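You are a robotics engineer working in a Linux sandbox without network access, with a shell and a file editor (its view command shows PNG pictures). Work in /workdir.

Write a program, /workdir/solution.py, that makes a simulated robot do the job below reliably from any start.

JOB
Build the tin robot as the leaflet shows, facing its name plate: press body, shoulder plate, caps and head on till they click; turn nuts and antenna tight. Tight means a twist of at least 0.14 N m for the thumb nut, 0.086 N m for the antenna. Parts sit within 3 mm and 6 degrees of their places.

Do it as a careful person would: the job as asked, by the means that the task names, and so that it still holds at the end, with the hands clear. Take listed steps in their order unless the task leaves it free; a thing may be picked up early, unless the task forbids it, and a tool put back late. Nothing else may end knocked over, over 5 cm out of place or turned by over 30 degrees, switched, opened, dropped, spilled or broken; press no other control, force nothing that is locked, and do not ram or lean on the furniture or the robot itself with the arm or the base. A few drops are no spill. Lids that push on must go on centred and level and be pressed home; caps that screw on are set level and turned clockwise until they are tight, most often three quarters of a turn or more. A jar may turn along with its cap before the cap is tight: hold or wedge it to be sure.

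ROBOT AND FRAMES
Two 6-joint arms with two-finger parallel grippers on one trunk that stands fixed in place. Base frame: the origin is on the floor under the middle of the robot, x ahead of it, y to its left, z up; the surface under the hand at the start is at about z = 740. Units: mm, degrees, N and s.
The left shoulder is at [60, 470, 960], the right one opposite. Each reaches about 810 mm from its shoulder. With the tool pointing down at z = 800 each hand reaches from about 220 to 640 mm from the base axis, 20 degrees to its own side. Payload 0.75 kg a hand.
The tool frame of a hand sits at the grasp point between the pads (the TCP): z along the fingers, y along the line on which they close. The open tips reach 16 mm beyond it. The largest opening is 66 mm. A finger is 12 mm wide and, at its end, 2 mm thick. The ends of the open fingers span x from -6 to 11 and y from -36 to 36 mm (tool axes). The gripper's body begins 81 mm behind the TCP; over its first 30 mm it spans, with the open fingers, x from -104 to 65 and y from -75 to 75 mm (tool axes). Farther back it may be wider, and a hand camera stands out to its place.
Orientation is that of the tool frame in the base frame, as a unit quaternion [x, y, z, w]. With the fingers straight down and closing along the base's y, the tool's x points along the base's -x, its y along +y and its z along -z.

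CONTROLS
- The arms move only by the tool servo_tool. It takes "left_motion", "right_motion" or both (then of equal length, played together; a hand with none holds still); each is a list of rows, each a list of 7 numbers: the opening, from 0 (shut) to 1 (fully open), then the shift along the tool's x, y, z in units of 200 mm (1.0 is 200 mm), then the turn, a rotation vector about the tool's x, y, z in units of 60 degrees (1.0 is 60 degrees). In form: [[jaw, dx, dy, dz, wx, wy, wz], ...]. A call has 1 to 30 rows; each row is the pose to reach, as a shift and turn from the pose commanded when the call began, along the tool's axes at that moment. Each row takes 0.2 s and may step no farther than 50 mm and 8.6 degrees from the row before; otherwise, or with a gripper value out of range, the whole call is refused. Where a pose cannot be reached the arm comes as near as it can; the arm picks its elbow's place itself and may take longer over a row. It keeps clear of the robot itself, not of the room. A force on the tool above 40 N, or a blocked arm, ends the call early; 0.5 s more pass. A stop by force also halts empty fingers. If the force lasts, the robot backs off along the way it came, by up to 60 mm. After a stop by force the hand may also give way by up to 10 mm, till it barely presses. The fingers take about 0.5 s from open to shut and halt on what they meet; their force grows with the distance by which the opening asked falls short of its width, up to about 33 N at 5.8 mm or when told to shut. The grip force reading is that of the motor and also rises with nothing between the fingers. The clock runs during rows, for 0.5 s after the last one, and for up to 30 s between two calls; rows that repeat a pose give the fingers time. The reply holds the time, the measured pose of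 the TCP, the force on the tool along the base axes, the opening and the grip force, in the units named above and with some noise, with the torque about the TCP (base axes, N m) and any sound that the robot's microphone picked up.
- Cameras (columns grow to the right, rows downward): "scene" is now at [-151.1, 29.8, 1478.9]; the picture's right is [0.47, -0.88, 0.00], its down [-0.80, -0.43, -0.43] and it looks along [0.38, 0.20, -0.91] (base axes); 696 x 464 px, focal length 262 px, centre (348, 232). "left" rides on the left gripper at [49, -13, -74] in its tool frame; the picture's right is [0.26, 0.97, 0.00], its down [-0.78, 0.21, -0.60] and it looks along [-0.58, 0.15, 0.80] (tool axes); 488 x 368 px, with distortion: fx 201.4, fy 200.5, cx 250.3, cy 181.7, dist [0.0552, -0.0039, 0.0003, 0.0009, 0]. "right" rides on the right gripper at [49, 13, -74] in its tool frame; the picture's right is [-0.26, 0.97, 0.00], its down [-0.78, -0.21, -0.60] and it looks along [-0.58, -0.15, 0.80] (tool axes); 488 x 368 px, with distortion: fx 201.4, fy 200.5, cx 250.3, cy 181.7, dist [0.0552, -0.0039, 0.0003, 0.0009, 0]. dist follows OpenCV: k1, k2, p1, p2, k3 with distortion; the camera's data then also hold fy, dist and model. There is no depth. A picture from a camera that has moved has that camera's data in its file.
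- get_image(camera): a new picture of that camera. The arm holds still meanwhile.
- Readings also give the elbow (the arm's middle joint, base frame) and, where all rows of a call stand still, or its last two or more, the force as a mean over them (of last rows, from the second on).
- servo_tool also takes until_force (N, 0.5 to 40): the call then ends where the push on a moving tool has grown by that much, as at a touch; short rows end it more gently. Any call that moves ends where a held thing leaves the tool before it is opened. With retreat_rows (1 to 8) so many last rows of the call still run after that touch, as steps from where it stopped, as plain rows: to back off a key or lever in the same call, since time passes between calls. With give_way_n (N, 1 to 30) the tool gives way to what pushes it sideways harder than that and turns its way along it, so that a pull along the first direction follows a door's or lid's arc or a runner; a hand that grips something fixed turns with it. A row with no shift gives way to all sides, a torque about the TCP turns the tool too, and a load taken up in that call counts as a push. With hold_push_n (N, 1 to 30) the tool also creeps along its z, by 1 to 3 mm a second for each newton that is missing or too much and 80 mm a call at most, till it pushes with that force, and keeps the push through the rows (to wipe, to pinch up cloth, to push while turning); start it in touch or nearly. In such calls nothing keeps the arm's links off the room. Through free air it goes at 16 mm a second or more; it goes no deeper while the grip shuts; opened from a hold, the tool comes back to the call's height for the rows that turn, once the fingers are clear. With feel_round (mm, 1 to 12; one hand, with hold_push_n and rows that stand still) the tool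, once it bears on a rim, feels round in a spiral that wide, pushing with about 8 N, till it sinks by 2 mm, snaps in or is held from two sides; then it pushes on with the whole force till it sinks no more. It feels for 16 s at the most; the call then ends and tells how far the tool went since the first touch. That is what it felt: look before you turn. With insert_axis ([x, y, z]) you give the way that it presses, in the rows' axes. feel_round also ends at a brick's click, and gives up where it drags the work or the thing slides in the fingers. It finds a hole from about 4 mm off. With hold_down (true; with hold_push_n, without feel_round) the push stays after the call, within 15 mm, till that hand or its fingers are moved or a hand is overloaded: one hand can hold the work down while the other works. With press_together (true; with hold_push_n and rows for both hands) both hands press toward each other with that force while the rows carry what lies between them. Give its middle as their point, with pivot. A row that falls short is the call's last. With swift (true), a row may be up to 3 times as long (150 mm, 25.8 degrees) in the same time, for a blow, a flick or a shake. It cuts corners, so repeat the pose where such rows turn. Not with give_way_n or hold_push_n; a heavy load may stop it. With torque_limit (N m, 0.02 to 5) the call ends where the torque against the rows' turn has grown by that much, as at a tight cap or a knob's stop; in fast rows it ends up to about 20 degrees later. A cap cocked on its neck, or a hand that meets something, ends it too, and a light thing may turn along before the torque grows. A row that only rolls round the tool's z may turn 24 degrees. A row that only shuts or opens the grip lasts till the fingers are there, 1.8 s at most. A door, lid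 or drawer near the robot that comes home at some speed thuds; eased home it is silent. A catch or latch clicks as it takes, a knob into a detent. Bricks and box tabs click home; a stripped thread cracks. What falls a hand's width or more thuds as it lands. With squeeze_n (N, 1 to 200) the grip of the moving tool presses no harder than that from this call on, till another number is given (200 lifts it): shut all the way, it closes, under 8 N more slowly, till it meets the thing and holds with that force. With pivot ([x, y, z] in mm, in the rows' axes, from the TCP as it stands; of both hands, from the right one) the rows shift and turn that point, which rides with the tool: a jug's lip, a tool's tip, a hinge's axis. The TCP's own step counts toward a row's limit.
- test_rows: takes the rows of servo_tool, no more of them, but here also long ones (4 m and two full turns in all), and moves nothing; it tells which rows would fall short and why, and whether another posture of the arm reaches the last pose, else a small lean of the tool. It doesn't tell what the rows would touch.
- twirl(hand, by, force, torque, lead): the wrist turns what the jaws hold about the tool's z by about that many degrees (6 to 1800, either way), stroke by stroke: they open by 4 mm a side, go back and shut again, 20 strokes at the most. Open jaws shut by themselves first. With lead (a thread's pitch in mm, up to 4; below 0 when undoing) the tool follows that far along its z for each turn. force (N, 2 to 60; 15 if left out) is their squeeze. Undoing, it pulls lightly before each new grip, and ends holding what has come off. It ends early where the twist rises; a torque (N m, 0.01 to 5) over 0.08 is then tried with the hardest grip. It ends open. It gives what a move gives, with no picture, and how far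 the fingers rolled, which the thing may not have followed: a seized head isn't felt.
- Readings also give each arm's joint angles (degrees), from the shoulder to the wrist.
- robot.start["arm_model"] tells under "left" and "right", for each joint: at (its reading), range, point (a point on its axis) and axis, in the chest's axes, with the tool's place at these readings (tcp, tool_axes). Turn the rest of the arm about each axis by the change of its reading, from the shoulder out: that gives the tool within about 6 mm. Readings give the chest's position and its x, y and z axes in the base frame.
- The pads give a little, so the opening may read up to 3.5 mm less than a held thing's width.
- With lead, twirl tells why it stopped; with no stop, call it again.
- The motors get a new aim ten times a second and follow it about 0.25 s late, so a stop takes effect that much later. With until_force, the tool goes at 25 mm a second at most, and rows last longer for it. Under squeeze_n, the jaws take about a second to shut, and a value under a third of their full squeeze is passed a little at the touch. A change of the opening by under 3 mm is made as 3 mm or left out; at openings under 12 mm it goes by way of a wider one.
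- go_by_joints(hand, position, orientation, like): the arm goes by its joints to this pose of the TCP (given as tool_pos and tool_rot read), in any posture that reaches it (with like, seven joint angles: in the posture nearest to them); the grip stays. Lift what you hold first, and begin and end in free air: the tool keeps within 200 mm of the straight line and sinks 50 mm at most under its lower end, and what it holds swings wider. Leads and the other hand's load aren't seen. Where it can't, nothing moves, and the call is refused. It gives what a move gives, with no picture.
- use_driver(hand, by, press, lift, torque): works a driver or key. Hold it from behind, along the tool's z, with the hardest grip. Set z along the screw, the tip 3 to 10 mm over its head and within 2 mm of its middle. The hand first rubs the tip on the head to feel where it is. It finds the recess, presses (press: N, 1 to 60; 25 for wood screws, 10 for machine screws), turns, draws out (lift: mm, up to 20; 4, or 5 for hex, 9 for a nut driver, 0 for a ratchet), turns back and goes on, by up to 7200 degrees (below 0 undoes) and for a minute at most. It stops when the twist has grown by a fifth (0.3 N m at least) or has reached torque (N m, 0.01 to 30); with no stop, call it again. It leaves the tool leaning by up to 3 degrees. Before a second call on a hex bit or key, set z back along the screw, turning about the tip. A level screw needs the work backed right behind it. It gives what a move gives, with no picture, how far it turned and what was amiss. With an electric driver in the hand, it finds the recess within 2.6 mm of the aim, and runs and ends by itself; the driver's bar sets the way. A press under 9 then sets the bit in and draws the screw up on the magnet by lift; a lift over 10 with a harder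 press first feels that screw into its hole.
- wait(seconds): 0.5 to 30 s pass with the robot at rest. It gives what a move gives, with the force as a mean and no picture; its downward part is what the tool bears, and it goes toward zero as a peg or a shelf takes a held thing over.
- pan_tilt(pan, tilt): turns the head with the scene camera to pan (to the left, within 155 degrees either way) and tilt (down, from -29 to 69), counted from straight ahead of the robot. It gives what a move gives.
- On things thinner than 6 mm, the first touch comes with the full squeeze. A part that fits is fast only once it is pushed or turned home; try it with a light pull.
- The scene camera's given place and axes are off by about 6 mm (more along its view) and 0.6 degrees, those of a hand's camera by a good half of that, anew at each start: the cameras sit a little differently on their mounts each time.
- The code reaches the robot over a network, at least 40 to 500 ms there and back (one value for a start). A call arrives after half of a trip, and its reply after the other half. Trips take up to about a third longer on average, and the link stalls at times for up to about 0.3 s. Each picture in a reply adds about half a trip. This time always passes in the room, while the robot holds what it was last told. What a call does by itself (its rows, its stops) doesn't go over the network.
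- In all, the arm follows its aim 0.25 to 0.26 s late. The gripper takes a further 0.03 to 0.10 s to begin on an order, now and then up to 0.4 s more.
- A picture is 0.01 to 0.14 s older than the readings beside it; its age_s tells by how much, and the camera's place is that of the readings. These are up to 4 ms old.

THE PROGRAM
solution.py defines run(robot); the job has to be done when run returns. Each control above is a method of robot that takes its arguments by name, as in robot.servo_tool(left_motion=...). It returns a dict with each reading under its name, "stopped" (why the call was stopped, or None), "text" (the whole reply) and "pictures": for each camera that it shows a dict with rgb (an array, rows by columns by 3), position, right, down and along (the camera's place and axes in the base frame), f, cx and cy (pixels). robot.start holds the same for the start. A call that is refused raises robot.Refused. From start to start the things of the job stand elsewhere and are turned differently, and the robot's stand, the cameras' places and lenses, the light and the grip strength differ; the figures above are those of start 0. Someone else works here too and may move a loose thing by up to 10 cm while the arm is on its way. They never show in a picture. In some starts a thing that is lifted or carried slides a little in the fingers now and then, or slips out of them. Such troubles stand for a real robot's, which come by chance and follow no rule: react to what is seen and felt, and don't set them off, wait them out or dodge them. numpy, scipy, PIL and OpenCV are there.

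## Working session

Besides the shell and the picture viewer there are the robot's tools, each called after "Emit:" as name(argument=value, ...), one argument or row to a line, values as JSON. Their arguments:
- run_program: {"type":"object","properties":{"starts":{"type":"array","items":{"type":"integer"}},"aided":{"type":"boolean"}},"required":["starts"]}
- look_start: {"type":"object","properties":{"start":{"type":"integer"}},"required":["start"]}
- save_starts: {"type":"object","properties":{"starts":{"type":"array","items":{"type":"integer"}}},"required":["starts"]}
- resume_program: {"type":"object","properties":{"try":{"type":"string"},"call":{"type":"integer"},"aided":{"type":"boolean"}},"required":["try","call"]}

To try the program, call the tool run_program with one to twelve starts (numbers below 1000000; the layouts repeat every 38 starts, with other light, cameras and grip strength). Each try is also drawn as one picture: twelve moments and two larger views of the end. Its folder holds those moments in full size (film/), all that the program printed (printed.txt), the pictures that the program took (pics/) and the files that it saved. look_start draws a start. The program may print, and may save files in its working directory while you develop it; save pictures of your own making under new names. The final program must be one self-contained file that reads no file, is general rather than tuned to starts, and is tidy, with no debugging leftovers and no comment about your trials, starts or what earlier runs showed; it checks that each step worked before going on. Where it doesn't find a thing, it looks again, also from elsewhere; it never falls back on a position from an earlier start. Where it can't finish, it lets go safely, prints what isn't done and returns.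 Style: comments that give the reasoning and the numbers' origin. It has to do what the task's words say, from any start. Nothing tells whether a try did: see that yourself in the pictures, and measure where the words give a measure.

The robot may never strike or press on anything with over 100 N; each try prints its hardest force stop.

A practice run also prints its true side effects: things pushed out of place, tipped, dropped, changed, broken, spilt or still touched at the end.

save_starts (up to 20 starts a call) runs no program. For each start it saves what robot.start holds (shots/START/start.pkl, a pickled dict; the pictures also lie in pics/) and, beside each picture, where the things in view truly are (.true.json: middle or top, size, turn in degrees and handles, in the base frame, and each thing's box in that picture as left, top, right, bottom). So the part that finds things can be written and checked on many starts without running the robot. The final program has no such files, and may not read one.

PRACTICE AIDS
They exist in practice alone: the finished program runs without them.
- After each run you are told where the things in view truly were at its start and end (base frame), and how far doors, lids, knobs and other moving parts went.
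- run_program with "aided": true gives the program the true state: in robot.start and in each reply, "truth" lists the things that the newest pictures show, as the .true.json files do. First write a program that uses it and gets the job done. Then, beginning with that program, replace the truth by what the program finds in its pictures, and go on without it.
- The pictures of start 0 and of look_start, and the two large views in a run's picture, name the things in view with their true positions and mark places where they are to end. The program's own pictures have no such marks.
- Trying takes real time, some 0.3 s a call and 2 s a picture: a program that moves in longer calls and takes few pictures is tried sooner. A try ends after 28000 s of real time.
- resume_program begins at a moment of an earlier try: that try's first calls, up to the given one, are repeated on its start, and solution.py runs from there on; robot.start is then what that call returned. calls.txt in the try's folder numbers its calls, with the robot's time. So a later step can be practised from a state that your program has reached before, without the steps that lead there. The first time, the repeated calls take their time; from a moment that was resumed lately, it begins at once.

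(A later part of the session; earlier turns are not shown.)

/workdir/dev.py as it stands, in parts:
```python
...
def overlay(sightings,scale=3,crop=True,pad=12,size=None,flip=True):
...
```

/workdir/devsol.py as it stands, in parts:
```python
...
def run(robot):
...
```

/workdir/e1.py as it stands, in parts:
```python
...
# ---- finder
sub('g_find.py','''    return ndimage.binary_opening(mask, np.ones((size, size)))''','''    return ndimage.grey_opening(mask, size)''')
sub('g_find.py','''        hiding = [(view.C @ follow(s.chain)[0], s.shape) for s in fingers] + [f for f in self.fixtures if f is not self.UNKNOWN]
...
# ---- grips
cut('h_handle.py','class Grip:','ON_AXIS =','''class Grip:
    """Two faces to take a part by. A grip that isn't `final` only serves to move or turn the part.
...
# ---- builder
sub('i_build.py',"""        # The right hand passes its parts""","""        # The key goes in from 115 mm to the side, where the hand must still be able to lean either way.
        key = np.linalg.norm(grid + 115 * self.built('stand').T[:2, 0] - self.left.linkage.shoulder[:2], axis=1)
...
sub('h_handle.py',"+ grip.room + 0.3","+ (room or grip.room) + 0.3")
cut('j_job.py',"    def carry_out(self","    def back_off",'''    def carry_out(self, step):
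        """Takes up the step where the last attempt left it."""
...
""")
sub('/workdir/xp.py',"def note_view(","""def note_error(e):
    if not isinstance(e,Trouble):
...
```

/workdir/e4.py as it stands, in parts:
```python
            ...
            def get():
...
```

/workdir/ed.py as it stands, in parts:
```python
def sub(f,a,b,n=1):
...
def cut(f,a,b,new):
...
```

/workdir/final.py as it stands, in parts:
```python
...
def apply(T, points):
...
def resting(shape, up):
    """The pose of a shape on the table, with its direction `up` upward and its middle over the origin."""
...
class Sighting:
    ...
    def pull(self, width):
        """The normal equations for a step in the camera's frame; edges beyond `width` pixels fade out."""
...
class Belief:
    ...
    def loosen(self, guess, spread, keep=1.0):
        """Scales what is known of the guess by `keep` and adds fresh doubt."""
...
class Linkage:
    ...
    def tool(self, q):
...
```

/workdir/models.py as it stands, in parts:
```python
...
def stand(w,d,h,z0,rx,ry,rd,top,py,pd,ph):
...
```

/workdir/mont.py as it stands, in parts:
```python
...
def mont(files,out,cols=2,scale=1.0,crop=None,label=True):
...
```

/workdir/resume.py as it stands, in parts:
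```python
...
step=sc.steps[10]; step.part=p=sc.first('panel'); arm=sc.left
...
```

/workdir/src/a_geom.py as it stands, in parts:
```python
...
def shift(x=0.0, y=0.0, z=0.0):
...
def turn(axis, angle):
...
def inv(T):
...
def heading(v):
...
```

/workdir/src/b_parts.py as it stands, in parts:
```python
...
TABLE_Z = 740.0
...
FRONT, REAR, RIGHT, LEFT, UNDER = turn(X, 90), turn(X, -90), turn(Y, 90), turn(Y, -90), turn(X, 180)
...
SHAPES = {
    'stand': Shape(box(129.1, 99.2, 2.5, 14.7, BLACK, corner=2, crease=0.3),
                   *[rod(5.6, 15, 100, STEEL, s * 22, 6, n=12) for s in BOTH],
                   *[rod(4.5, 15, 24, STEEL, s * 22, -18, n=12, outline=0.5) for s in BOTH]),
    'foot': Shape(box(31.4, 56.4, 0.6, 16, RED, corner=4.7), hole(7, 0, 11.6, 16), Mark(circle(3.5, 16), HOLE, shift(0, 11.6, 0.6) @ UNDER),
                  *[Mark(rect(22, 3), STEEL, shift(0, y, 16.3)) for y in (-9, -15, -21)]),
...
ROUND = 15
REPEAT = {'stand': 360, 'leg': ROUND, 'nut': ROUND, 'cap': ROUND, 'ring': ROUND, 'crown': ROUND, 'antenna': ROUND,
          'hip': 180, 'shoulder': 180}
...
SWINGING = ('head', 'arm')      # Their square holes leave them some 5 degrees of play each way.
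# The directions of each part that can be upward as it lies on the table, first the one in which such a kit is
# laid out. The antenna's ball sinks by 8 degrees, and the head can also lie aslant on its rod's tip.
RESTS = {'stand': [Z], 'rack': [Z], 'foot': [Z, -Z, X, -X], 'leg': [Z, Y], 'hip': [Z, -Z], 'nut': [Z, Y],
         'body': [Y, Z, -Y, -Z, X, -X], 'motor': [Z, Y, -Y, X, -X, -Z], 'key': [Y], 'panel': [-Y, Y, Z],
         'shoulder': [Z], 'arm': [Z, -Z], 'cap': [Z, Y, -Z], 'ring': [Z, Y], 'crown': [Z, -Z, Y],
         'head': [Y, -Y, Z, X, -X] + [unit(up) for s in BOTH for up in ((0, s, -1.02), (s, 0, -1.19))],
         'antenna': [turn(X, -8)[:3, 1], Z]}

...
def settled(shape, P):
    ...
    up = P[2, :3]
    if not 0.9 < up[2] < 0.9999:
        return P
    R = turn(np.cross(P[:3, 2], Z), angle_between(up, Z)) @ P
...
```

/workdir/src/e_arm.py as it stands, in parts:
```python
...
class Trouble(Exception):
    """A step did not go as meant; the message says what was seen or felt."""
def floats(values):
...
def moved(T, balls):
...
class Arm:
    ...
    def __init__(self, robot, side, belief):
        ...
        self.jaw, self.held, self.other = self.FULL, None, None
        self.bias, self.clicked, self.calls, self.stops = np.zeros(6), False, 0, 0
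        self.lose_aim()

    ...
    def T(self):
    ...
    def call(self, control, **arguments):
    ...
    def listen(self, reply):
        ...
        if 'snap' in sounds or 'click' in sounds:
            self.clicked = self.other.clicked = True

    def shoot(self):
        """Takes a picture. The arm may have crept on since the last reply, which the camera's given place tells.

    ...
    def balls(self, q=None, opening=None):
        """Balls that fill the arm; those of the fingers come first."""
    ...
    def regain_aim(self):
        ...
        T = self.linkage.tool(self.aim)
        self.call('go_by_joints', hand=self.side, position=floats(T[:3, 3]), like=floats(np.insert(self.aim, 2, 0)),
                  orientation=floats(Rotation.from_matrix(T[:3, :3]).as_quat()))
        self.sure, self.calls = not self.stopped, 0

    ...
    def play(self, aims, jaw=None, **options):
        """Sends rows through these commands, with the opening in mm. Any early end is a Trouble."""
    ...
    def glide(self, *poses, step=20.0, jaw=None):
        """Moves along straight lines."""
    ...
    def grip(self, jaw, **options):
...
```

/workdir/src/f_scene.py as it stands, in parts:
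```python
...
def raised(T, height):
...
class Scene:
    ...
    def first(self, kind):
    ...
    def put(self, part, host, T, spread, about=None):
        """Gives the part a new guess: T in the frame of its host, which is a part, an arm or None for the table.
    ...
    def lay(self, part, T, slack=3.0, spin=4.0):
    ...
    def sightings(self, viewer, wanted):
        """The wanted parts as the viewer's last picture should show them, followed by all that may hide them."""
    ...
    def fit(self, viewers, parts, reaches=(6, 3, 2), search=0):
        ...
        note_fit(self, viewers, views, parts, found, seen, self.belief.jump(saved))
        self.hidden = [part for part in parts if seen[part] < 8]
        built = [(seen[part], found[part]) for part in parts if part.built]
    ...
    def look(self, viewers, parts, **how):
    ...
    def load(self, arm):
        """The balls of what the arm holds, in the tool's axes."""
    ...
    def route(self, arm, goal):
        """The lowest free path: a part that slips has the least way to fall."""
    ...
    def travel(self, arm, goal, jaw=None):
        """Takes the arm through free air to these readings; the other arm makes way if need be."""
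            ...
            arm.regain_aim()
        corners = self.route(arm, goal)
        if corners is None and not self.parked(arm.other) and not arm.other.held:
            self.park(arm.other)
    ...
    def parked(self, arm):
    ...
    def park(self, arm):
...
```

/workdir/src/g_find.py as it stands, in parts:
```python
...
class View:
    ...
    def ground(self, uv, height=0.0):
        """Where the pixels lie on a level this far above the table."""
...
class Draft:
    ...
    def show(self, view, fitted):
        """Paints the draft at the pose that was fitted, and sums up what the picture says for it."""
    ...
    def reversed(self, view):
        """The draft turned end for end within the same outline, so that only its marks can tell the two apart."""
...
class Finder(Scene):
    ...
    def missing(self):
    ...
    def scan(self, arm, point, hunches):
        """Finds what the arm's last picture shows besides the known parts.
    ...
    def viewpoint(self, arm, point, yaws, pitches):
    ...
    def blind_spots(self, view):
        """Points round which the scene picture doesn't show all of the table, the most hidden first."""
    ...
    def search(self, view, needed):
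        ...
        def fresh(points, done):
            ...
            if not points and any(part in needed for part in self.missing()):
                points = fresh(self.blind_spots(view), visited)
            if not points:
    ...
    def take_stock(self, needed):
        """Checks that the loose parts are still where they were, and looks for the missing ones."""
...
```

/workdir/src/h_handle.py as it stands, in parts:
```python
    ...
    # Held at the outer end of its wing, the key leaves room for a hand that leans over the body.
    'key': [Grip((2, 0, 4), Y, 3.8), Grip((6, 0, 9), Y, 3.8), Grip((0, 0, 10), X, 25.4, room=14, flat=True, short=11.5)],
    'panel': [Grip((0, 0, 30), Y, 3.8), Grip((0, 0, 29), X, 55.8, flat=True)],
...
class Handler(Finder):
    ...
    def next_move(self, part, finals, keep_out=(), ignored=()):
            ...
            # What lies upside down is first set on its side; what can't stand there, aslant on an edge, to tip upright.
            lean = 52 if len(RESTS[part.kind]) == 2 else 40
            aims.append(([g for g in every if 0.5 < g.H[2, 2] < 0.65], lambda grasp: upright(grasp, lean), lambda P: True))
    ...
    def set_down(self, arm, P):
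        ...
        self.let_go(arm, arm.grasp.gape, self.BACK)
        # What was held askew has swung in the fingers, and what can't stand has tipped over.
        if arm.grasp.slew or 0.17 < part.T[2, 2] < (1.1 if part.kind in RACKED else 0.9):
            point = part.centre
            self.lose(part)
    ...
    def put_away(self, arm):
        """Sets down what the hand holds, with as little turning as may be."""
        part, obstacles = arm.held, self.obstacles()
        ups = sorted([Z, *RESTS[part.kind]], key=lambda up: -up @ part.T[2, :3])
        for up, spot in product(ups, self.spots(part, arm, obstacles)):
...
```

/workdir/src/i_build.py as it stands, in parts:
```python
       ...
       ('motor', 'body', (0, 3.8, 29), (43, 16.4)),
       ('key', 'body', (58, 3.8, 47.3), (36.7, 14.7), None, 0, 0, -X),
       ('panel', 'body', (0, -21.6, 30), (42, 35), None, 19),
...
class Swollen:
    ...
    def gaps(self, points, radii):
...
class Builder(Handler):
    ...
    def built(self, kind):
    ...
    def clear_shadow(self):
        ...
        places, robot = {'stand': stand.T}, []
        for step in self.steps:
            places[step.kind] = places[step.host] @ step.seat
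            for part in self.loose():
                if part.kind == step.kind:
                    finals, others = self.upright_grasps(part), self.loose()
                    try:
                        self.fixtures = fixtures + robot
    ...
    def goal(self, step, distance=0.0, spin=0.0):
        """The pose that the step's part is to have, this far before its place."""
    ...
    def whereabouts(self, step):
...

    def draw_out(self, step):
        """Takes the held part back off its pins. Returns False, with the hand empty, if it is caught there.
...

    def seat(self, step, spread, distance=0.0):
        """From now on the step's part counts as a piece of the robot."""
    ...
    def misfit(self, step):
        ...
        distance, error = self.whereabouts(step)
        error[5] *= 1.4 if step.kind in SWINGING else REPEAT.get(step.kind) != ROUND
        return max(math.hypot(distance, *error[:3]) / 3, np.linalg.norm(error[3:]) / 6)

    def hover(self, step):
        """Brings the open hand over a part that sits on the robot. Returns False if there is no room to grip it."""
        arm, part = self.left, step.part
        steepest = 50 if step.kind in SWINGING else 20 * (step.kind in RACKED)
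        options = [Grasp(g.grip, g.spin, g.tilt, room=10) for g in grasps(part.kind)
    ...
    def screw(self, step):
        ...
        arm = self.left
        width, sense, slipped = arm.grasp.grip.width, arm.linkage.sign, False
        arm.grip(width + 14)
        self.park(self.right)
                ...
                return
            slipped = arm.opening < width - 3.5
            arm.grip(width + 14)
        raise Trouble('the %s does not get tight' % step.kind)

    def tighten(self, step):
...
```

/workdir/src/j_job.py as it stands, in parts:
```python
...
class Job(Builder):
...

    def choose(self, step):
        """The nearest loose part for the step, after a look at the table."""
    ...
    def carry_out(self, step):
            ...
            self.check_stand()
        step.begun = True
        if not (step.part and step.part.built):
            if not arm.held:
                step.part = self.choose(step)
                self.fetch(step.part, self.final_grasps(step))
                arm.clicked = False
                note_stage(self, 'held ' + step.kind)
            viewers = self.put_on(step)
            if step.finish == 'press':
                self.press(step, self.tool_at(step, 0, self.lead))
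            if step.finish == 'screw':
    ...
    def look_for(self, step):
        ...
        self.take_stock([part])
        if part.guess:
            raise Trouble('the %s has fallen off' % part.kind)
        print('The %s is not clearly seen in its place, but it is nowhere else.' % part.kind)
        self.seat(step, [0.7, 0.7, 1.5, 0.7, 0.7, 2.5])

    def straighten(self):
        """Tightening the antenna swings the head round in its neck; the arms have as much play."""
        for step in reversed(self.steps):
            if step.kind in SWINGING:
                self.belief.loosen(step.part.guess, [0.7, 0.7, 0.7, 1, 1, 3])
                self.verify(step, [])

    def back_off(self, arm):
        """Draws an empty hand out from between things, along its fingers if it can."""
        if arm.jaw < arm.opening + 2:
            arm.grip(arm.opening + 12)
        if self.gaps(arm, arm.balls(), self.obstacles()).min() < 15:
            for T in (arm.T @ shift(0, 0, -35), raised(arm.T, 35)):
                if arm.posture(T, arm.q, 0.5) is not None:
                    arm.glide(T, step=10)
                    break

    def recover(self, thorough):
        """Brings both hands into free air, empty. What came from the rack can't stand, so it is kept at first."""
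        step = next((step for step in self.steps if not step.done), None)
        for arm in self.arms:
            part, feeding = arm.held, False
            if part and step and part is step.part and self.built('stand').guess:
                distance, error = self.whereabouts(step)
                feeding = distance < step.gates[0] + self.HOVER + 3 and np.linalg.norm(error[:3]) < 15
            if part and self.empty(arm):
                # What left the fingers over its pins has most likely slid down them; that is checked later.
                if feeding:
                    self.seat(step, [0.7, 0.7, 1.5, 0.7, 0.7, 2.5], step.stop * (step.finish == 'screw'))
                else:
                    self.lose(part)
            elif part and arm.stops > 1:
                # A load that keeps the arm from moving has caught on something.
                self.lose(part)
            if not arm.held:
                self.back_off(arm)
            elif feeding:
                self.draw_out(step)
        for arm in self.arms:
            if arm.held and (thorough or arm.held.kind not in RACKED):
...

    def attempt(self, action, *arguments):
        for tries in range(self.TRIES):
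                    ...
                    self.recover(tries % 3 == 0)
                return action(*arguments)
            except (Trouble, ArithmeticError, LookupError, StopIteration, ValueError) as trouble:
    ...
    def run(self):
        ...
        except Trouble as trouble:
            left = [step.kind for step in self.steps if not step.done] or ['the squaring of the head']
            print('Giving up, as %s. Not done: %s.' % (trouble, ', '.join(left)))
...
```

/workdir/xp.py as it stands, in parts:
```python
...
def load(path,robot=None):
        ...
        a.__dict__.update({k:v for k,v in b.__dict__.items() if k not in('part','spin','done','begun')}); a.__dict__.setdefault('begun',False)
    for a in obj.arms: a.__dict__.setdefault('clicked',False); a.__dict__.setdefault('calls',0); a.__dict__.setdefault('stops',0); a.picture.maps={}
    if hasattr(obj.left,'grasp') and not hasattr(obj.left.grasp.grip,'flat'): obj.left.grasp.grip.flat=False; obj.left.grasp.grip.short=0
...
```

View /workdir/v/a.png

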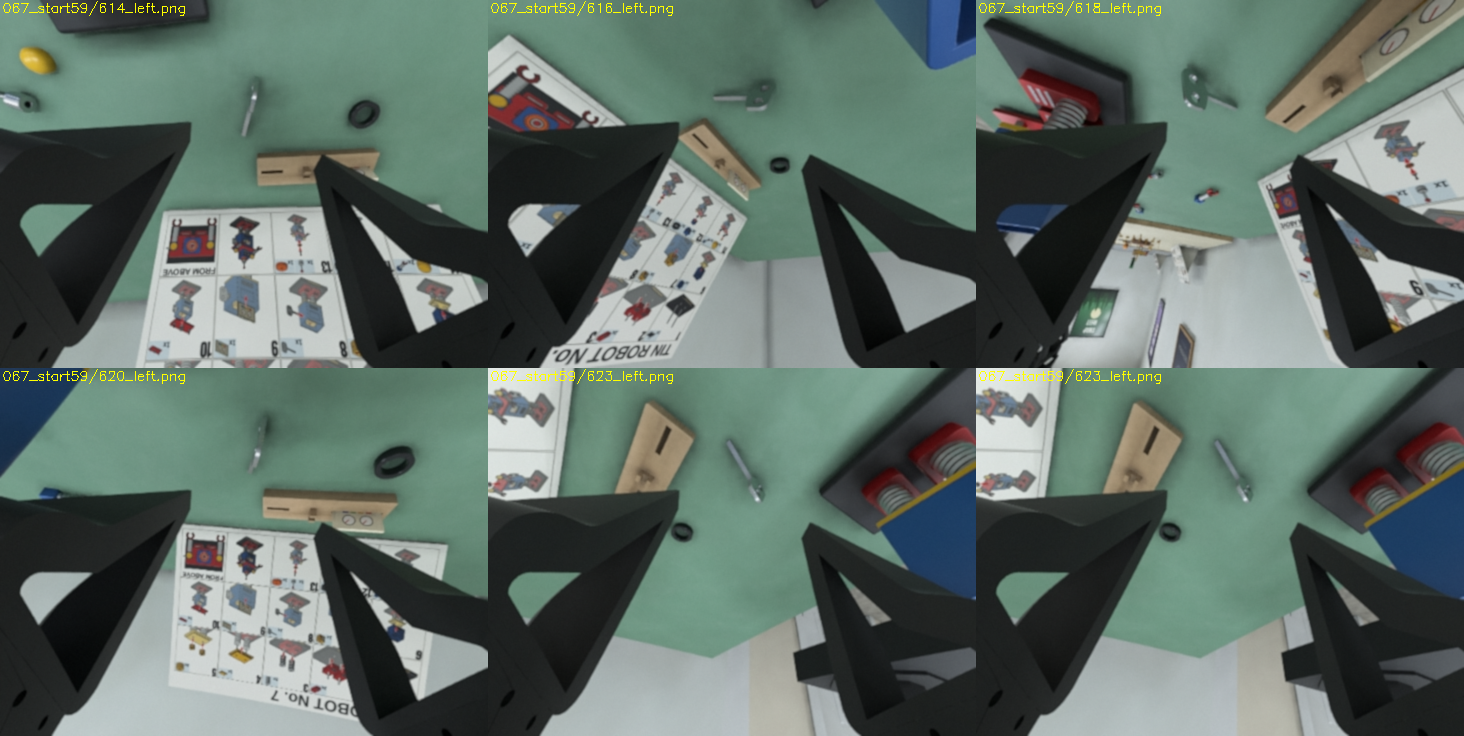

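```bash
cd /workdir; rm -rf src_bak9; cp -r src src_bak9; cat ed.py; cat devsol.py; cat > t.py <<'E'
from ed import *
# the key on its edge
sub('b_parts.py',"laid out. The antenna's ball sinks by 8 degrees, and the head can also lie aslant on its rod's tip.",
 "laid out. The antenna's ball sinks by 8 degrees; the head can also lie aslant on its rod's tip, and the key\n# can stand on its wing's rim and its shaft's tip.")
sub('b_parts.py',"'key': [Y], 'panel': [-Y, Y, Z],","'panel': [-Y, Y, Z],")
sub('b_parts.py',"'antenna': [turn(X, -8)[:3, 1], Z]}","'antenna': [turn(X, -8)[:3, 1], Z], 'key': [Y, turn(Y, 19)[:3, 2]]}")
sub('h_handle.py',"ups = sorted([Z, *RESTS[part.kind]], key=lambda up: -up @ part.T[2, :3])","ups = sorted(RESTS[part.kind], key=lambda up: -up @ part.T[2, :3])")
sub('h_handle.py',"lean = 52 if len(RESTS[part.kind]) == 2 else 40","lean = 40 if any(abs(rest[2]) < 0.2 for rest in RESTS[part.kind]) else 52")
sub('g_find.py',"points = fresh(self.blind_spots(view), visited)",
 "whences = [np.r_[part.whence[:2], TABLE_Z + 12] for part in self.missing() if part in needed and part.whence.any()]\n                points = fresh(whences + self.blind_spots(view), visited)")
# the other arm at the goal
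sub('f_scene.py',"""        corners = self.route(arm, goal)
        if corners is None and not self.parked""","""        balls = np.r_[arm.balls(goal), moved(arm.tool.at(goal)[0], self.load(arm))]
        crowded = (self.gaps(arm, balls, ()) < np.minimum(self.gaps(arm, balls, (), ()), 5)).any()
        corners = None if crowded and not self.parked(arm.other) else self.route(arm, goal)
        if corners is None and not self.parked""")
sub('f_scene.py',"        self.hidden = [part for part in parts if seen[part] < 8]","        self.seen, self.hidden = seen, [part for part in parts if seen[part] < 8]")
sub('e_arm.py',"""        self.call('go_by_joints', hand=self.side, position=floats(T[:3, 3]), like=floats(np.insert(self.aim, 2, 0)),
                  orientation=floats(Rotation.from_matrix(T[:3, :3]).as_quat()))
        self.sure, self.calls = not self.stopped, 0""","""        with suppress(Trouble):     # Near the other arm it may be refused; the rows then count from a guess.
            self.call('go_by_joints', hand=self.side, position=floats(T[:3, 3]), like=floats(np.insert(self.aim, 2, 0)),
                      orientation=floats(Rotation.from_matrix(T[:3, :3]).as_quat()))
            self.sure, self.calls = not self.stopped, 0""")
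sub('e_arm.py',"self.bias, self.clicked, self.calls, self.stops = np.zeros(6), False, 0, 0","self.bias, self.calls, self.stops = np.zeros(6), 0, 0\n        self.clicked = self.thudded = False")
sub('e_arm.py',"""            self.clicked = self.other.clicked = True
""","""            self.clicked = self.other.clicked = True
        if 'thud' in sounds:
            self.thudded = self.other.thudded = True
""")
# the key's place
sub('i_build.py',"('key', 'body', (58, 3.8, 47.3), (36.7, 14.7), None, 0, 0, -X)","('key', 'body', (57.4, 3.8, 47.3), (37.3, 15.3), None, 0, 0, -X)")
sub('i_build.py',"""        error[5] *= 1.4 if step.kind in SWINGING else REPEAT.get(step.kind) != ROUND
        return max(""","""        error[5] *= 1.4 if step.kind in SWINGING else REPEAT.get(step.kind) != ROUND
        if step.kind == 'key':
            error[[2, 4]] = 0       # Its wing sinks as far as the hole's play allows, whatever is done.
        return max(""")
# a nut that is upside down
cut('i_build.py',"    def draw_out(self, step):","    def seat(self, step",'''    def pull(self, step):
        """Takes the held part back off its pins. Returns False if it is caught there.

        A pull on a caught part would lift the stand. It shows as the arm staying behind in the first 10 mm."""
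        arm, start, distance = self.left, self.left.T, self.whereabouts(step)[0]
        way = self.goal(step)[:3, :3] @ step.way
        arm.glide(shift(*(-10 * way)) @ start, step=3)
        if self.whereabouts(step)[0] < distance + 4.5:
            arm.glide(start, step=3)
            return False
        arm.glide(shift(*(-way * max(step.gates[0] + self.HOVER + 5 - distance, 12))) @ start, step=6)
        return True

    def draw_out(self, step):
        """Pulls the held part off, unless a thread or a catch has it. Returns False, with the hand empty, if it stays."""
        fast = self.left.clicked if step.finish == 'press' else step.finish and self.whereabouts(step)[0] < step.stop + 1.5
        if not fast and self.pull(step):
            return True
        note('  caught', self.whereabouts(step)[0])
        self.leave(step)
        return False

''')
sub('i_build.py',"""        width, sense, slipped = arm.grasp.grip.width, arm.linkage.sign, False
""","""        width, sense, slipped, idle = arm.grasp.grip.width, arm.linkage.sign, False, 0
""")
sub('i_build.py',"""            slipped = arm.opening < width - 3.5
            arm.grip(width + 14)
        raise Trouble('the %s does not get tight' % step.kind)
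""","""            slipped, idle = arm.opening < width - 3.5, idle + (last and not stopped)
            if idle > 4 and not slipped and step.kind == 'nut':
                self.turn_over(step)
                idle = 0
            arm.grip(width + 14)
        raise Trouble('the %s does not get tight' % step.kind)

    def turn_over(self, step):
        \"\"\"A nut that fell may stand upside down, which doesn't show. It then spins at the bottom of its rod without
        taking the thread, and a pull takes it off.\"\"\"
        arm, part = self.left, step.part
        arm.grip(0, squeeze_n=200)
        self.put(part, arm, inv(arm.T) @ part.T, [1.2, 0.3, 0.8, 1.5, 2, 1], arm.grasp.grip.pad)
        part.built = False
        if not self.pull(step):
            return self.seat(step, [0.3, 0.3, 1, 0.3, 0.3, 1])
        self.put_away(arm)
        self.lay(part, part.T @ shift(0, 0, part.shape.high[2]) @ UNDER)
        raise Trouble('the nut does not take the thread')
""")
E
python t.py; head -20 src/a_geom.py
```

```text
def sub(f,a,b,n=1):
    p=f if '/' in f else '/workdir/src/'+f
    s=open(p).read(); assert a in s,(f,a); open(p,'w').write(s.replace(a,b,n))
def cut(f,a,b,new):
    "replace from the start of a up to the start of b (or the end of file)"
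    p=f if '/' in f else '/workdir/src/'+f
    s=open(p).read(); i=s.index(a); j=s.index(b,i+1) if b else len(s); open(p,'w').write(s[:i]+new+s[j:])
import sys; sys.path.insert(0,'/workdir')
from xp import *
def run(robot):
    if robot.start['time_s']>1:
        exec(open('/workdir/resume.py').read(),dict(globals(),robot=Rec(robot))); return
    sc=Job(Rec(robot)); n=int(os.getcwd().split('start')[-1])
    if 4180<=n<4300:
        sc.attempt(sc.take_stock,sc.kit); save(sc,'stock'); json.dump(list(G.every.values()),open('/workdir/lay/%d.json'%(n%38),'w'))
        os.system('cp ck_%d.pkl /workdir/lay/%d.pkl; rm -f ck_*.pkl'%(G.n,n%38)); robot.pan_tilt(pan=150,tilt=-25); return
    if 1000<=n<2000:
        exec(open('/workdir/e4.py').read(),globals())
        K=['leg','cap','motor','foot','crown','arm','head','nut','antenna','hip','body','ring','shoulder']; k=(n*7)%13
        droptest(sc,(K[k:]+K[:k])*2,n)
    else:
        if 2000<=n<3000:
            old=Builder.press
            Builder.press=lambda s,step,T: None if s.left.held else old(s,step,T)
        sc.run()
    note_stage(sc,'end'); report(sc)
import math
from functools import cache, cached_property
from itertools import islice, product

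import cv2
import numpy as np
from scipy import ndimage
from scipy.spatial import ConvexHull
from scipy.spatial.distance import cdist
from scipy.spatial.transform import Rotation

# ---------------------------------------------------------------------------
# Poses: 4 x 4 matrices in mm; angles in degrees unless a name says otherwise.
# ---------------------------------------------------------------------------

X, Y, Z = np.eye(3)
RAD = math.pi / 180


def unit(v):
```

```bash
cd /workdir; cat > t.py <<'E'
from ed import *
sub('a_geom.py',"import math\n","import math\nfrom contextlib import suppress\n")
sub('h_handle.py',"flat=True, short=11.5)","flat=True, short=12)")
sub('j_job.py',"""        step.begun = True
        if not (step.part and step.part.built):
            if not arm.held:
""","""        step.begun = True
        if arm.held and arm.held is not step.part:
            self.put_away(arm)
        if not (step.part and step.part.built):
            if not arm.held:
""")
sub('j_job.py',"""                note_stage(self, 'held ' + step.kind)
""","""                note_stage(self, 'held ' + step.kind)
                if arm.thudded:
                    raise Trouble('something was heard to fall')
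""")
sub('j_job.py',"""        if part.guess:
            raise Trouble('the %s has fallen off' % part.kind)""","""        if part.guess:
            step.done = False
            raise Trouble('the %s has fallen off' % part.kind)""")
sub('j_job.py',"""    def straighten(self):
        \"\"\"Tightening the antenna swings the head round in its neck; the arms have as much play.\"\"\"
        for step in reversed(self.steps):
            if step.kind in SWINGING:
                self.belief.loosen(step.part.guess, [0.7, 0.7, 0.7, 1, 1, 3])
                self.verify(step, [])
""","""    def straighten(self):
        \"\"\"Tightening the antenna swings the head round in its neck; the arms have as much play, and the key works out.\"\"\"
        for step in reversed(self.steps):
            if step.kind in (*SWINGING, 'key'):
                self.belief.loosen(step.part.guess, [0.7, 0.7, 0.7, 1, 1, 3])
                self.verify(step, [])

    def audit(self):
        \"\"\"Looks the robot over from round about, for what sits loosely on it may have been knocked off.\"\"\"
        self.check_stand()
        loose, best = [step for step in self.steps if step.done and not step.finish], {}
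        parts = [part for part in self.kit if part.built]
        for arm, yaws in product(self.arms, ((-60, -40, -80), (0, 15, -15), (60, 40, 80))):
            q = self.viewpoint(arm, np.mean([part.centre for part in parts], axis=0), yaws, (30, 45, 15))
            if loose and q is not None and not arm.held:
                self.park(arm.other)
                self.travel(arm, q, Arm.FULL)
                for step in loose:
                    self.belief.loosen(step.part.guess, [0.4, 0.4, 0.1, 0.1, 0.1, 0.5])
                found = self.look([arm], parts, reaches=(8, 4, 2), search=24)
                best.update({step: max(found[step.part], best.get(step, 0)) for step in loose
                             if self.robot_seen and self.seen[step.part] >= 20})
        note('audit', {step.kind: round(share, 2) for step, share in best.items()})
        for step in loose:
            if best.get(step, 1) < FOUND:
                self.look_for(step)
        self.left.thudded = self.right.thudded = False

    def advance(self):
        \"\"\"Does the first step that is still open. Returns False if there is none, and a last look finds all in order.\"\"\"
        step = self.open_step()
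        if step is None or self.left.thudded:
            self.audit()
        if step is None:
            self.straighten()
        else:
            self.carry_out(step)
        return step is not None
""")
sub('j_job.py',"""        step = next((step for step in self.steps if not step.done), None)
        for arm in self.arms:
            part, feeding""","""        step = self.open_step()
        for arm in self.arms:
            part, feeding""")
sub('j_job.py',"""    def choose(self, step):""","""    def open_step(self):
        return next((step for step in self.steps if not step.done), None)

    def choose(self, step):""")
sub('j_job.py',"""            for step in self.steps:
                if not step.done:
                    self.attempt(self.carry_out, step)
            self.attempt(self.straighten)
            print('The robot is built.')
""","""            if all(self.attempt(self.advance) for _ in range(2 * len(self.steps))):
                raise Trouble('parts keep falling off')
            print('The robot is built.')
""")
sub('j_job.py',"['the squaring of the head']","['the last check']")
sub('j_job.py',"def attempt(self, action, *arguments):","def attempt(self, action):")
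sub('j_job.py',"return action(*arguments)","return action()")
sub('i_build.py',"steepest = 50 if step.kind in SWINGING else 20 * (step.kind in RACKED)","steepest = 50 if step.kind in (*SWINGING, 'key') else 20 * (step.kind in RACKED)")
sub('/workdir/xp.py',"a.__dict__.setdefault('clicked',False);","a.__dict__.setdefault('clicked',False); a.__dict__.setdefault('thudded',False);")
sub('/workdir/devsol.py',"sc.attempt(sc.take_stock,sc.kit)","sc.attempt(lambda: sc.take_stock(sc.kit))")
E
python t.py; cp devsol.py solution.py; cat dev.py | head -30; cat > t.py <<'E'
from xp import *
G.quiet=True
import dev
def nd(view,blob,best): print('    blob',len(blob),view.ground(blob.mean(0),12)[0][:2].round(),' | '.join('%s %s %d g%d q%.2f l%d'%(d.part.kind,d.rest[2,:3].round(1),heading((d.P@inv(d.rest))[:3,0]),d.gain,d.quality,d.lead) for d in sorted(best,key=lambda d:-d.lead)[:3]))
dev.note_drafts=nd
for n in (564,566,568,570,572,576):
    sc=load('067_start59/ck_%d.pkl'%n); k=sc.first('key'); k.ups=RESTS['key']
    arm=sc.left if n<574 else sc.right
    h=[]; p=sc.scan(arm,sc.point,h)
    print(n,p,k.guess and (k.centre,k.T[2,:3],heading(k.T[:3,0])),[(l,q.kind) for l,q,T in h])
E
python t.py
```

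```text
import glob as _g, pickle, sys, os, time, json
for _f in sorted(_g.glob('/workdir/src/*.py')): exec(compile(open(_f).read(),_f,'exec'))
from mont import mont
np.set_printoptions(linewidth=200,suppress=True,precision=2)
def overlay(sightings,scale=3,crop=True,pad=12,size=None,flip=True):
    pic=sightings[0].picture
    im=cv2.resize(np.clip(pic.rgb[:,:,::-1],0,255).astype(np.uint8),None,fx=scale,fy=scale,interpolation=cv2.INTER_CUBIC)
    act=lay_out(sightings,2.0); pts=[]
    for s in act:
        s.find_edges(3); s.pull(.9)
        for uv,sh in zip(s.uv,s.shares):
            p=(uv+.5)*scale-.5; pts.append(p)
            cv2.circle(im,(int(p[0]*16),int(p[1]*16)),12,(0,255,0) if sh>.4 else (255,0,255),-1,cv2.LINE_AA,4)
    if crop and pts:
        pts=np.array(pts); lo=pts.min(0); hi=pts.max(0); c=(lo+hi)/2; h=int(max(hi-lo)/2+pad*scale)
        im=cv2.getRectSubPix(im,(2*h,2*h),(round(c[0])-.5,round(c[1])-.5))
    if size: im=cv2.resize(im,(size,int(size*im.shape[0]/im.shape[1])),interpolation=cv2.INTER_AREA if im.shape[1]>size else cv2.INTER_CUBIC)
    return cv2.rotate(im,cv2.ROTATE_180) if flip else im
NAME={'robot stand':'stand','robot foot':'foot','robot leg':'leg','hip plate':'hip','spring motor':'motor','chest panel':'panel','winding key':'key','robot arm':'arm','neck ring':'ring','crown disc':'crown','thumb nut':'nut','robot body':'body','shoulder plate':'shoulder','robot head':'head','shoulder cap':'cap','antenna':'antenna'}
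def truth_pose(t):
    n=NAME[t['name']]; T=shift(*t['centre'])@turn(Z,t['yaw'])@turn(X,t['tilt'])@shift(*-SHAPES[n].centre)
    if n not in('panel','key') and t['foot_top_z'][0]<742:
        T[2,3]+=740-(apply(T,SHAPES[n].vertices)[:,2].min() if t['tilt']>45 else T[2,3])
    return n,T
    blob 4060 [466. 182.] 
    blob 254 [558. 279.] key [0.3 0.  0.9] -25 g208 q0.59 l52 | key [0.3 0.  0.9] 154 g134 q0.38 l-52
    blob 3335 [467. 192.] 
564 [558.47 278.88 752.  ] None []
    blob 4605 [411. 317.] 
    blob 165 [568. 274.] 
    blob 123 [697. 126.] 
    blob 94 [551. 299.] 
566 [568.12 273.62 752.  ] None []
    blob 94 [568. 275.] 
    blob 87 [540. 257.] 
568 [567.62 274.99 752.  ] None []
    blob 3740 [509.  88.] 
    blob 174 [561. 278.] 
570 [561.44 278.08 752.  ] None []
    blob 255 [570. 273.] key [0.3 0.  0.9] 160 g291 q0.45 l186 | key [0.3 0.  0.9] -19 g140 q0.19 l-186
    blob 108 [534. 294.] key [0.3 0.  0.9] 159 g220 q0.40 l92 | key [0.3 0.  0.9] -20 g133 q0.22 l-92
572 [570.22 273.04 752.  ] None []
576 None None []
```

```bash
cd /workdir; cat >> t.py <<'E'
ims=[]
for n in (564,566,568,570,572):
    sc=load('067_start59/ck_%d.pkl'%n); k=sc.first('key'); arm=sc.left
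    P=shift(554+2,275+2)@turn(Z,160)@resting(k.shape,RESTS['key'][1]); sc.lay(k,P,4,4)
    print(n,sc.fit([arm],[k],(8,4,2),20)[k],sc.seen[k],k.centre,heading(k.T[:3,0]))
    ims.append(overlay(sc.sightings(arm,[k]),4,True,size=290))
mont(ims,'v/a.png',5)
E
python t.py | tail -5
```

```text
564 0.6977380740176718 44.166666666666664 [556.59 278.47 752.67] 160.26608818725364
566 0.5323750369497333 69.16666666666667 [557.05 279.32 752.69] 159.85940386997393
568 0.4506285050924111 74.16666666666667 [556.02 275.63 752.68] 161.0689523130883
570 0.5355056337066413 38.75000000000001 [557.34 277.59 752.67] 160.17618473963975
572 0.6968380494972924 64.58333333333334 [555.66 278.5  752.68] 160.52575250588205
```

View /workdir/v/a.png

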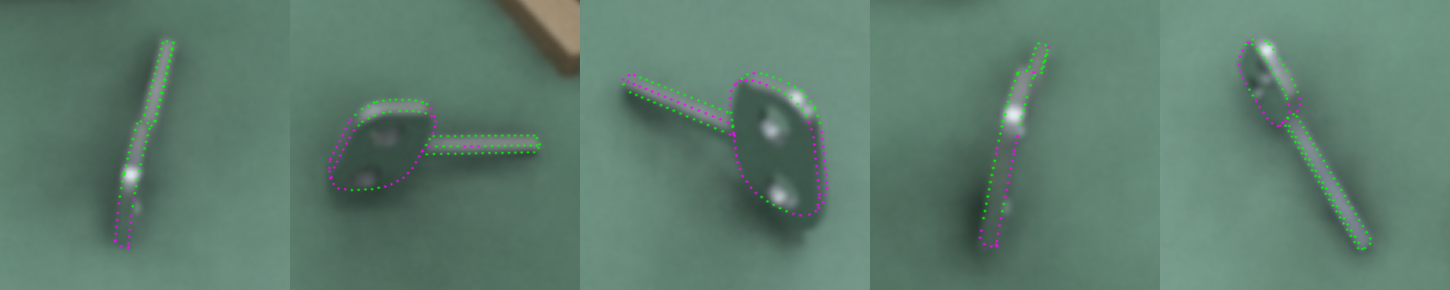

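```bash
cd /workdir; cat > t.py <<'E'
from xp import *
G.quiet=True
import dev
def nf(sc,viewers,views,parts,found,seen,jump): print('    fit',' '.join('%s %.2f/%d'%(p.kind,found[p],seen[p]) for p in parts),[p.centre for p in parts if p.kind=='key'])
dev.note_fit=nf
def nd(view,blob,best): print('    blob',len(blob),view.ground(blob.mean(0),12)[0][:2].round(),' | '.join('%s %s %d g%d q%.2f l%d %s'%(d.part.kind,d.rest[2,:3].round(1),heading((d.P@inv(d.rest))[:3,0]),d.gain,d.quality,d.lead,apply(d.P,d.part.shape.centre)) for d in sorted(best,key=lambda d:-d.lead)[:2]))
dev.note_drafts=nd
for n in (564,572):
    sc=load('067_start59/ck_%d.pkl'%n); k=sc.first('key'); k.ups=RESTS['key']
    h=[]; p=sc.scan(sc.left,sc.point,h)
E
python t.py
```

```text
    fit rack 0.76/97 arm 0.00/0 panel 0.47/6 ring 0.70/55 cap 0.85/33 []
    blob 4060 [466. 182.] 
    blob 254 [558. 279.] key [0.3 0.  0.9] -25 g208 q0.59 l52 [549.76 282.35 752.67] | key [0.3 0.  0.9] 154 g134 q0.38 l-52 [549.76 282.35 752.67]
    fit key 0.51/52 [array([550.14, 281.93, 752.67])]
    blob 3335 [467. 192.] 
    fit stand 0.36/109 rack 0.78/73 hip 0.81/65 panel 0.00/0 foot 0.71/45 foot 0.70/45 leg 0.60/24 leg 0.70/18 ring 0.61/39 nut 0.00/0 []
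    blob 255 [570. 273.] key [0.3 0.  0.9] 160 g291 q0.45 l186 [563.39 275.74 752.67] | key [0.3 0.  0.9] -19 g140 q0.19 l-186 [563.39 275.74 752.67]
    fit key 0.57/68 [array([562.73, 276.  , 752.67])]
    blob 108 [534. 294.] key [0.3 0.  0.9] 159 g220 q0.40 l92 [548.1  282.85 752.67] | key [0.3 0.  0.9] -20 g133 q0.22 l-92 [548.1  282.85 752.67]
    fit key 0.51/62 [array([545.25, 284.  , 752.67])]
```

```bash
cd /workdir; cat > t.py <<'E'
from ed import *
sub('h_handle.py',"""        # What was held askew has swung in the fingers, and what can't stand has tipped over.
        if arm.grasp.slew or 0.17 < part.T[2, 2] < (1.1 if part.kind in RACKED else 0.9):
""","""        # What was held askew has swung in the fingers, what can't stand has tipped over, and a thin part may have.
        if part.kind in RACKED:
            part.ups = RESTS[part.kind]
        if (arm.grasp.slew or 0.17 < part.T[2, 2] < 0.9
                or part.kind in RACKED and self.look([arm], [part], reaches=(8, 4, 2), search=12)[part] < 0.58):
""")
sub('b_parts.py',"    if not 0.9 < up[2] < 0.9999:\n","    if not 0.9 < up[2] < 0.9999 or shape.low[2] < 0:\n")
E
python t.py; cat > t.py <<'E'
from xp import *
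print({k:s.low[2].round(1) for k,s in SHAPES.items()})
E
python t.py; cat make.py; python make.py; python -c "import final"; cat dr.py | head -30
```

```text
{'stand': np.float64(2.5), 'foot': np.float64(0.6), 'leg': np.float64(0.5), 'hip': np.float64(-0.0), 'nut': np.float64(0.4), 'body': np.float64(-0.0), 'motor': np.float64(0.2), 'key': np.float64(-18.0), 'panel': np.float64(0.0), 'rack': np.float64(0.0), 'shoulder': np.float64(0.0), 'arm': np.float64(0.0), 'cap': np.float64(-0.0), 'ring': np.float64(0.6), 'head': np.float64(-0.0), 'crown': np.float64(-0.0), 'antenna': np.float64(-0.0)}
import glob,re,ast,sys
text=''.join(open(f).read() for f in sorted(glob.glob('/workdir/src/*.py')))
text=''.join(l for l in text.splitlines(True) if not re.match(r'\s*note(_\w+)?\(',l))
ast.parse(text); assert 'note' not in re.sub(r'#.*','',text), [l for l in text.splitlines() if 'note' in l]
open(sys.argv[1] if len(sys.argv)>1 else '/workdir/final.py','w').write(text); print(len(text.splitlines()),'lines')
3061 lines
from rp import *
class Dry(Job):
    def take_stock(s,needed): pass
    def survey_stand(s): pass
    def park(s,arm): arm.tool.q=s.rest_posture(arm)
    def travel(s,arm,goal,jaw=None):
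        if goal is None: raise Trouble('out of reach')
        if s.route(arm,goal) is None: s.log.append('NOROUTE')
        arm.tool.q=goal
    def sight(s,*a): pass
    def close_on(s,arm,part,g):
        s.park(arm.other); s.travel(arm,arm.posture(s.tool_for(part.T,g)@shift(0,0,-s.BACK),None,.5))
        arm.tool.q=arm.posture(s.tool_for(part.T,g)); arm.glide=lambda *p,**k: setattr(arm.tool,'q',arm.line([arm.T,*p],20,arm.q)[-1]); arm.grip=lambda *a,**k:None
        return True
    def pick(s,arm,part,g):
        s.close_on(arm,part,g); s.cur=part; arm.grasp=g; arm.glide(raised(arm.T,30)); return True
    def set_down(s,arm,P,blind=False):
        s.log.append(s.cur.kind[:3]+arm.side[0]+('s%d'%arm.grasp.slew if arm.grasp.slew else '')); s.lay(s.cur,settled(s.cur.shape,P))
    def drag_stand(s,site): s.log.append('DRAG'); Job.drag_stand(s,site); s.lay(s.built('stand'),s.built('stand').T)
def scene(s,truth):
    if os.path.exists('lay/%d.pkl'%s):
        sc=load('../lay/%d.pkl'%s); L=layout(s); d=dict(L)
        for k,m in (('stand','stand'),('rack','key')):
            p=sc.first(k)
            if abs(wrap(heading(sc.first(m).T[:3,0])-heading(d[m][:3,0])))>90: sc.lay(p,p.T@turn(Z,180))
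        if truth:
            w=world(s)
            for p in sc.kit:
                if p.host is None and not any(q.kind==p.kind and np.linalg.norm(q.centre-p.centre)<25 for q in w.parts):
                    for q in w.missing():
```

```bash
cd /workdir; cat > t.py <<'E'
from ed import *
sub('b_parts.py',"or shape.low[2] < 0:\n","or shape.low[2] < -1:\n")
sub('/workdir/devsol.py',"        sc.run()\n","""        old2=Job.carry_out; once=[]
        def hook(s,step):
            if 3000<=n<3500 and step.kind=='nut' and not once:
                once.append(1); p=s.choose(step); s.lay(p,p.T@shift(0,0,14)@UNDER); note('HOOK nut flipped in the model')
            if 3500<=n<3800 and step.kind=='shoulder' and not once:
                once.append(1); k=s.steps[9]; s.hover(k); s.take_hold(k); a=s.left; a.grip(0)
                a.glide(shift(*(s.goal(k)[:3,0]*75))@a.T,step=6); a.grip(30); a.glide(raised(a.T,60)); note('HOOK key dropped')
            return old2(s,step)
        Job.carry_out=hook
        sc.run()
""")
E
python t.py; cp devsol.py solution.py; python dr.py 0 16 19 2>&1 | tail -4; python - <<'E'
print([(n,n%38) for n in (3018,3514,57,60,61,64,65,66)])
E
```

```text
16 fool legl hipl nutl shol capr crol DRAG DRAG | bodl motls-30 armr capr capr rinr hear antr antr [] 19
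19 fool fool DRAG antl | bodl bodl armr armrs30 capr capr rinr hear heal cror antl [] 20
[(3018, 16), (3514, 18), (57, 19), (60, 22), (61, 23), (64, 26), (65, 27), (66, 28)]
```

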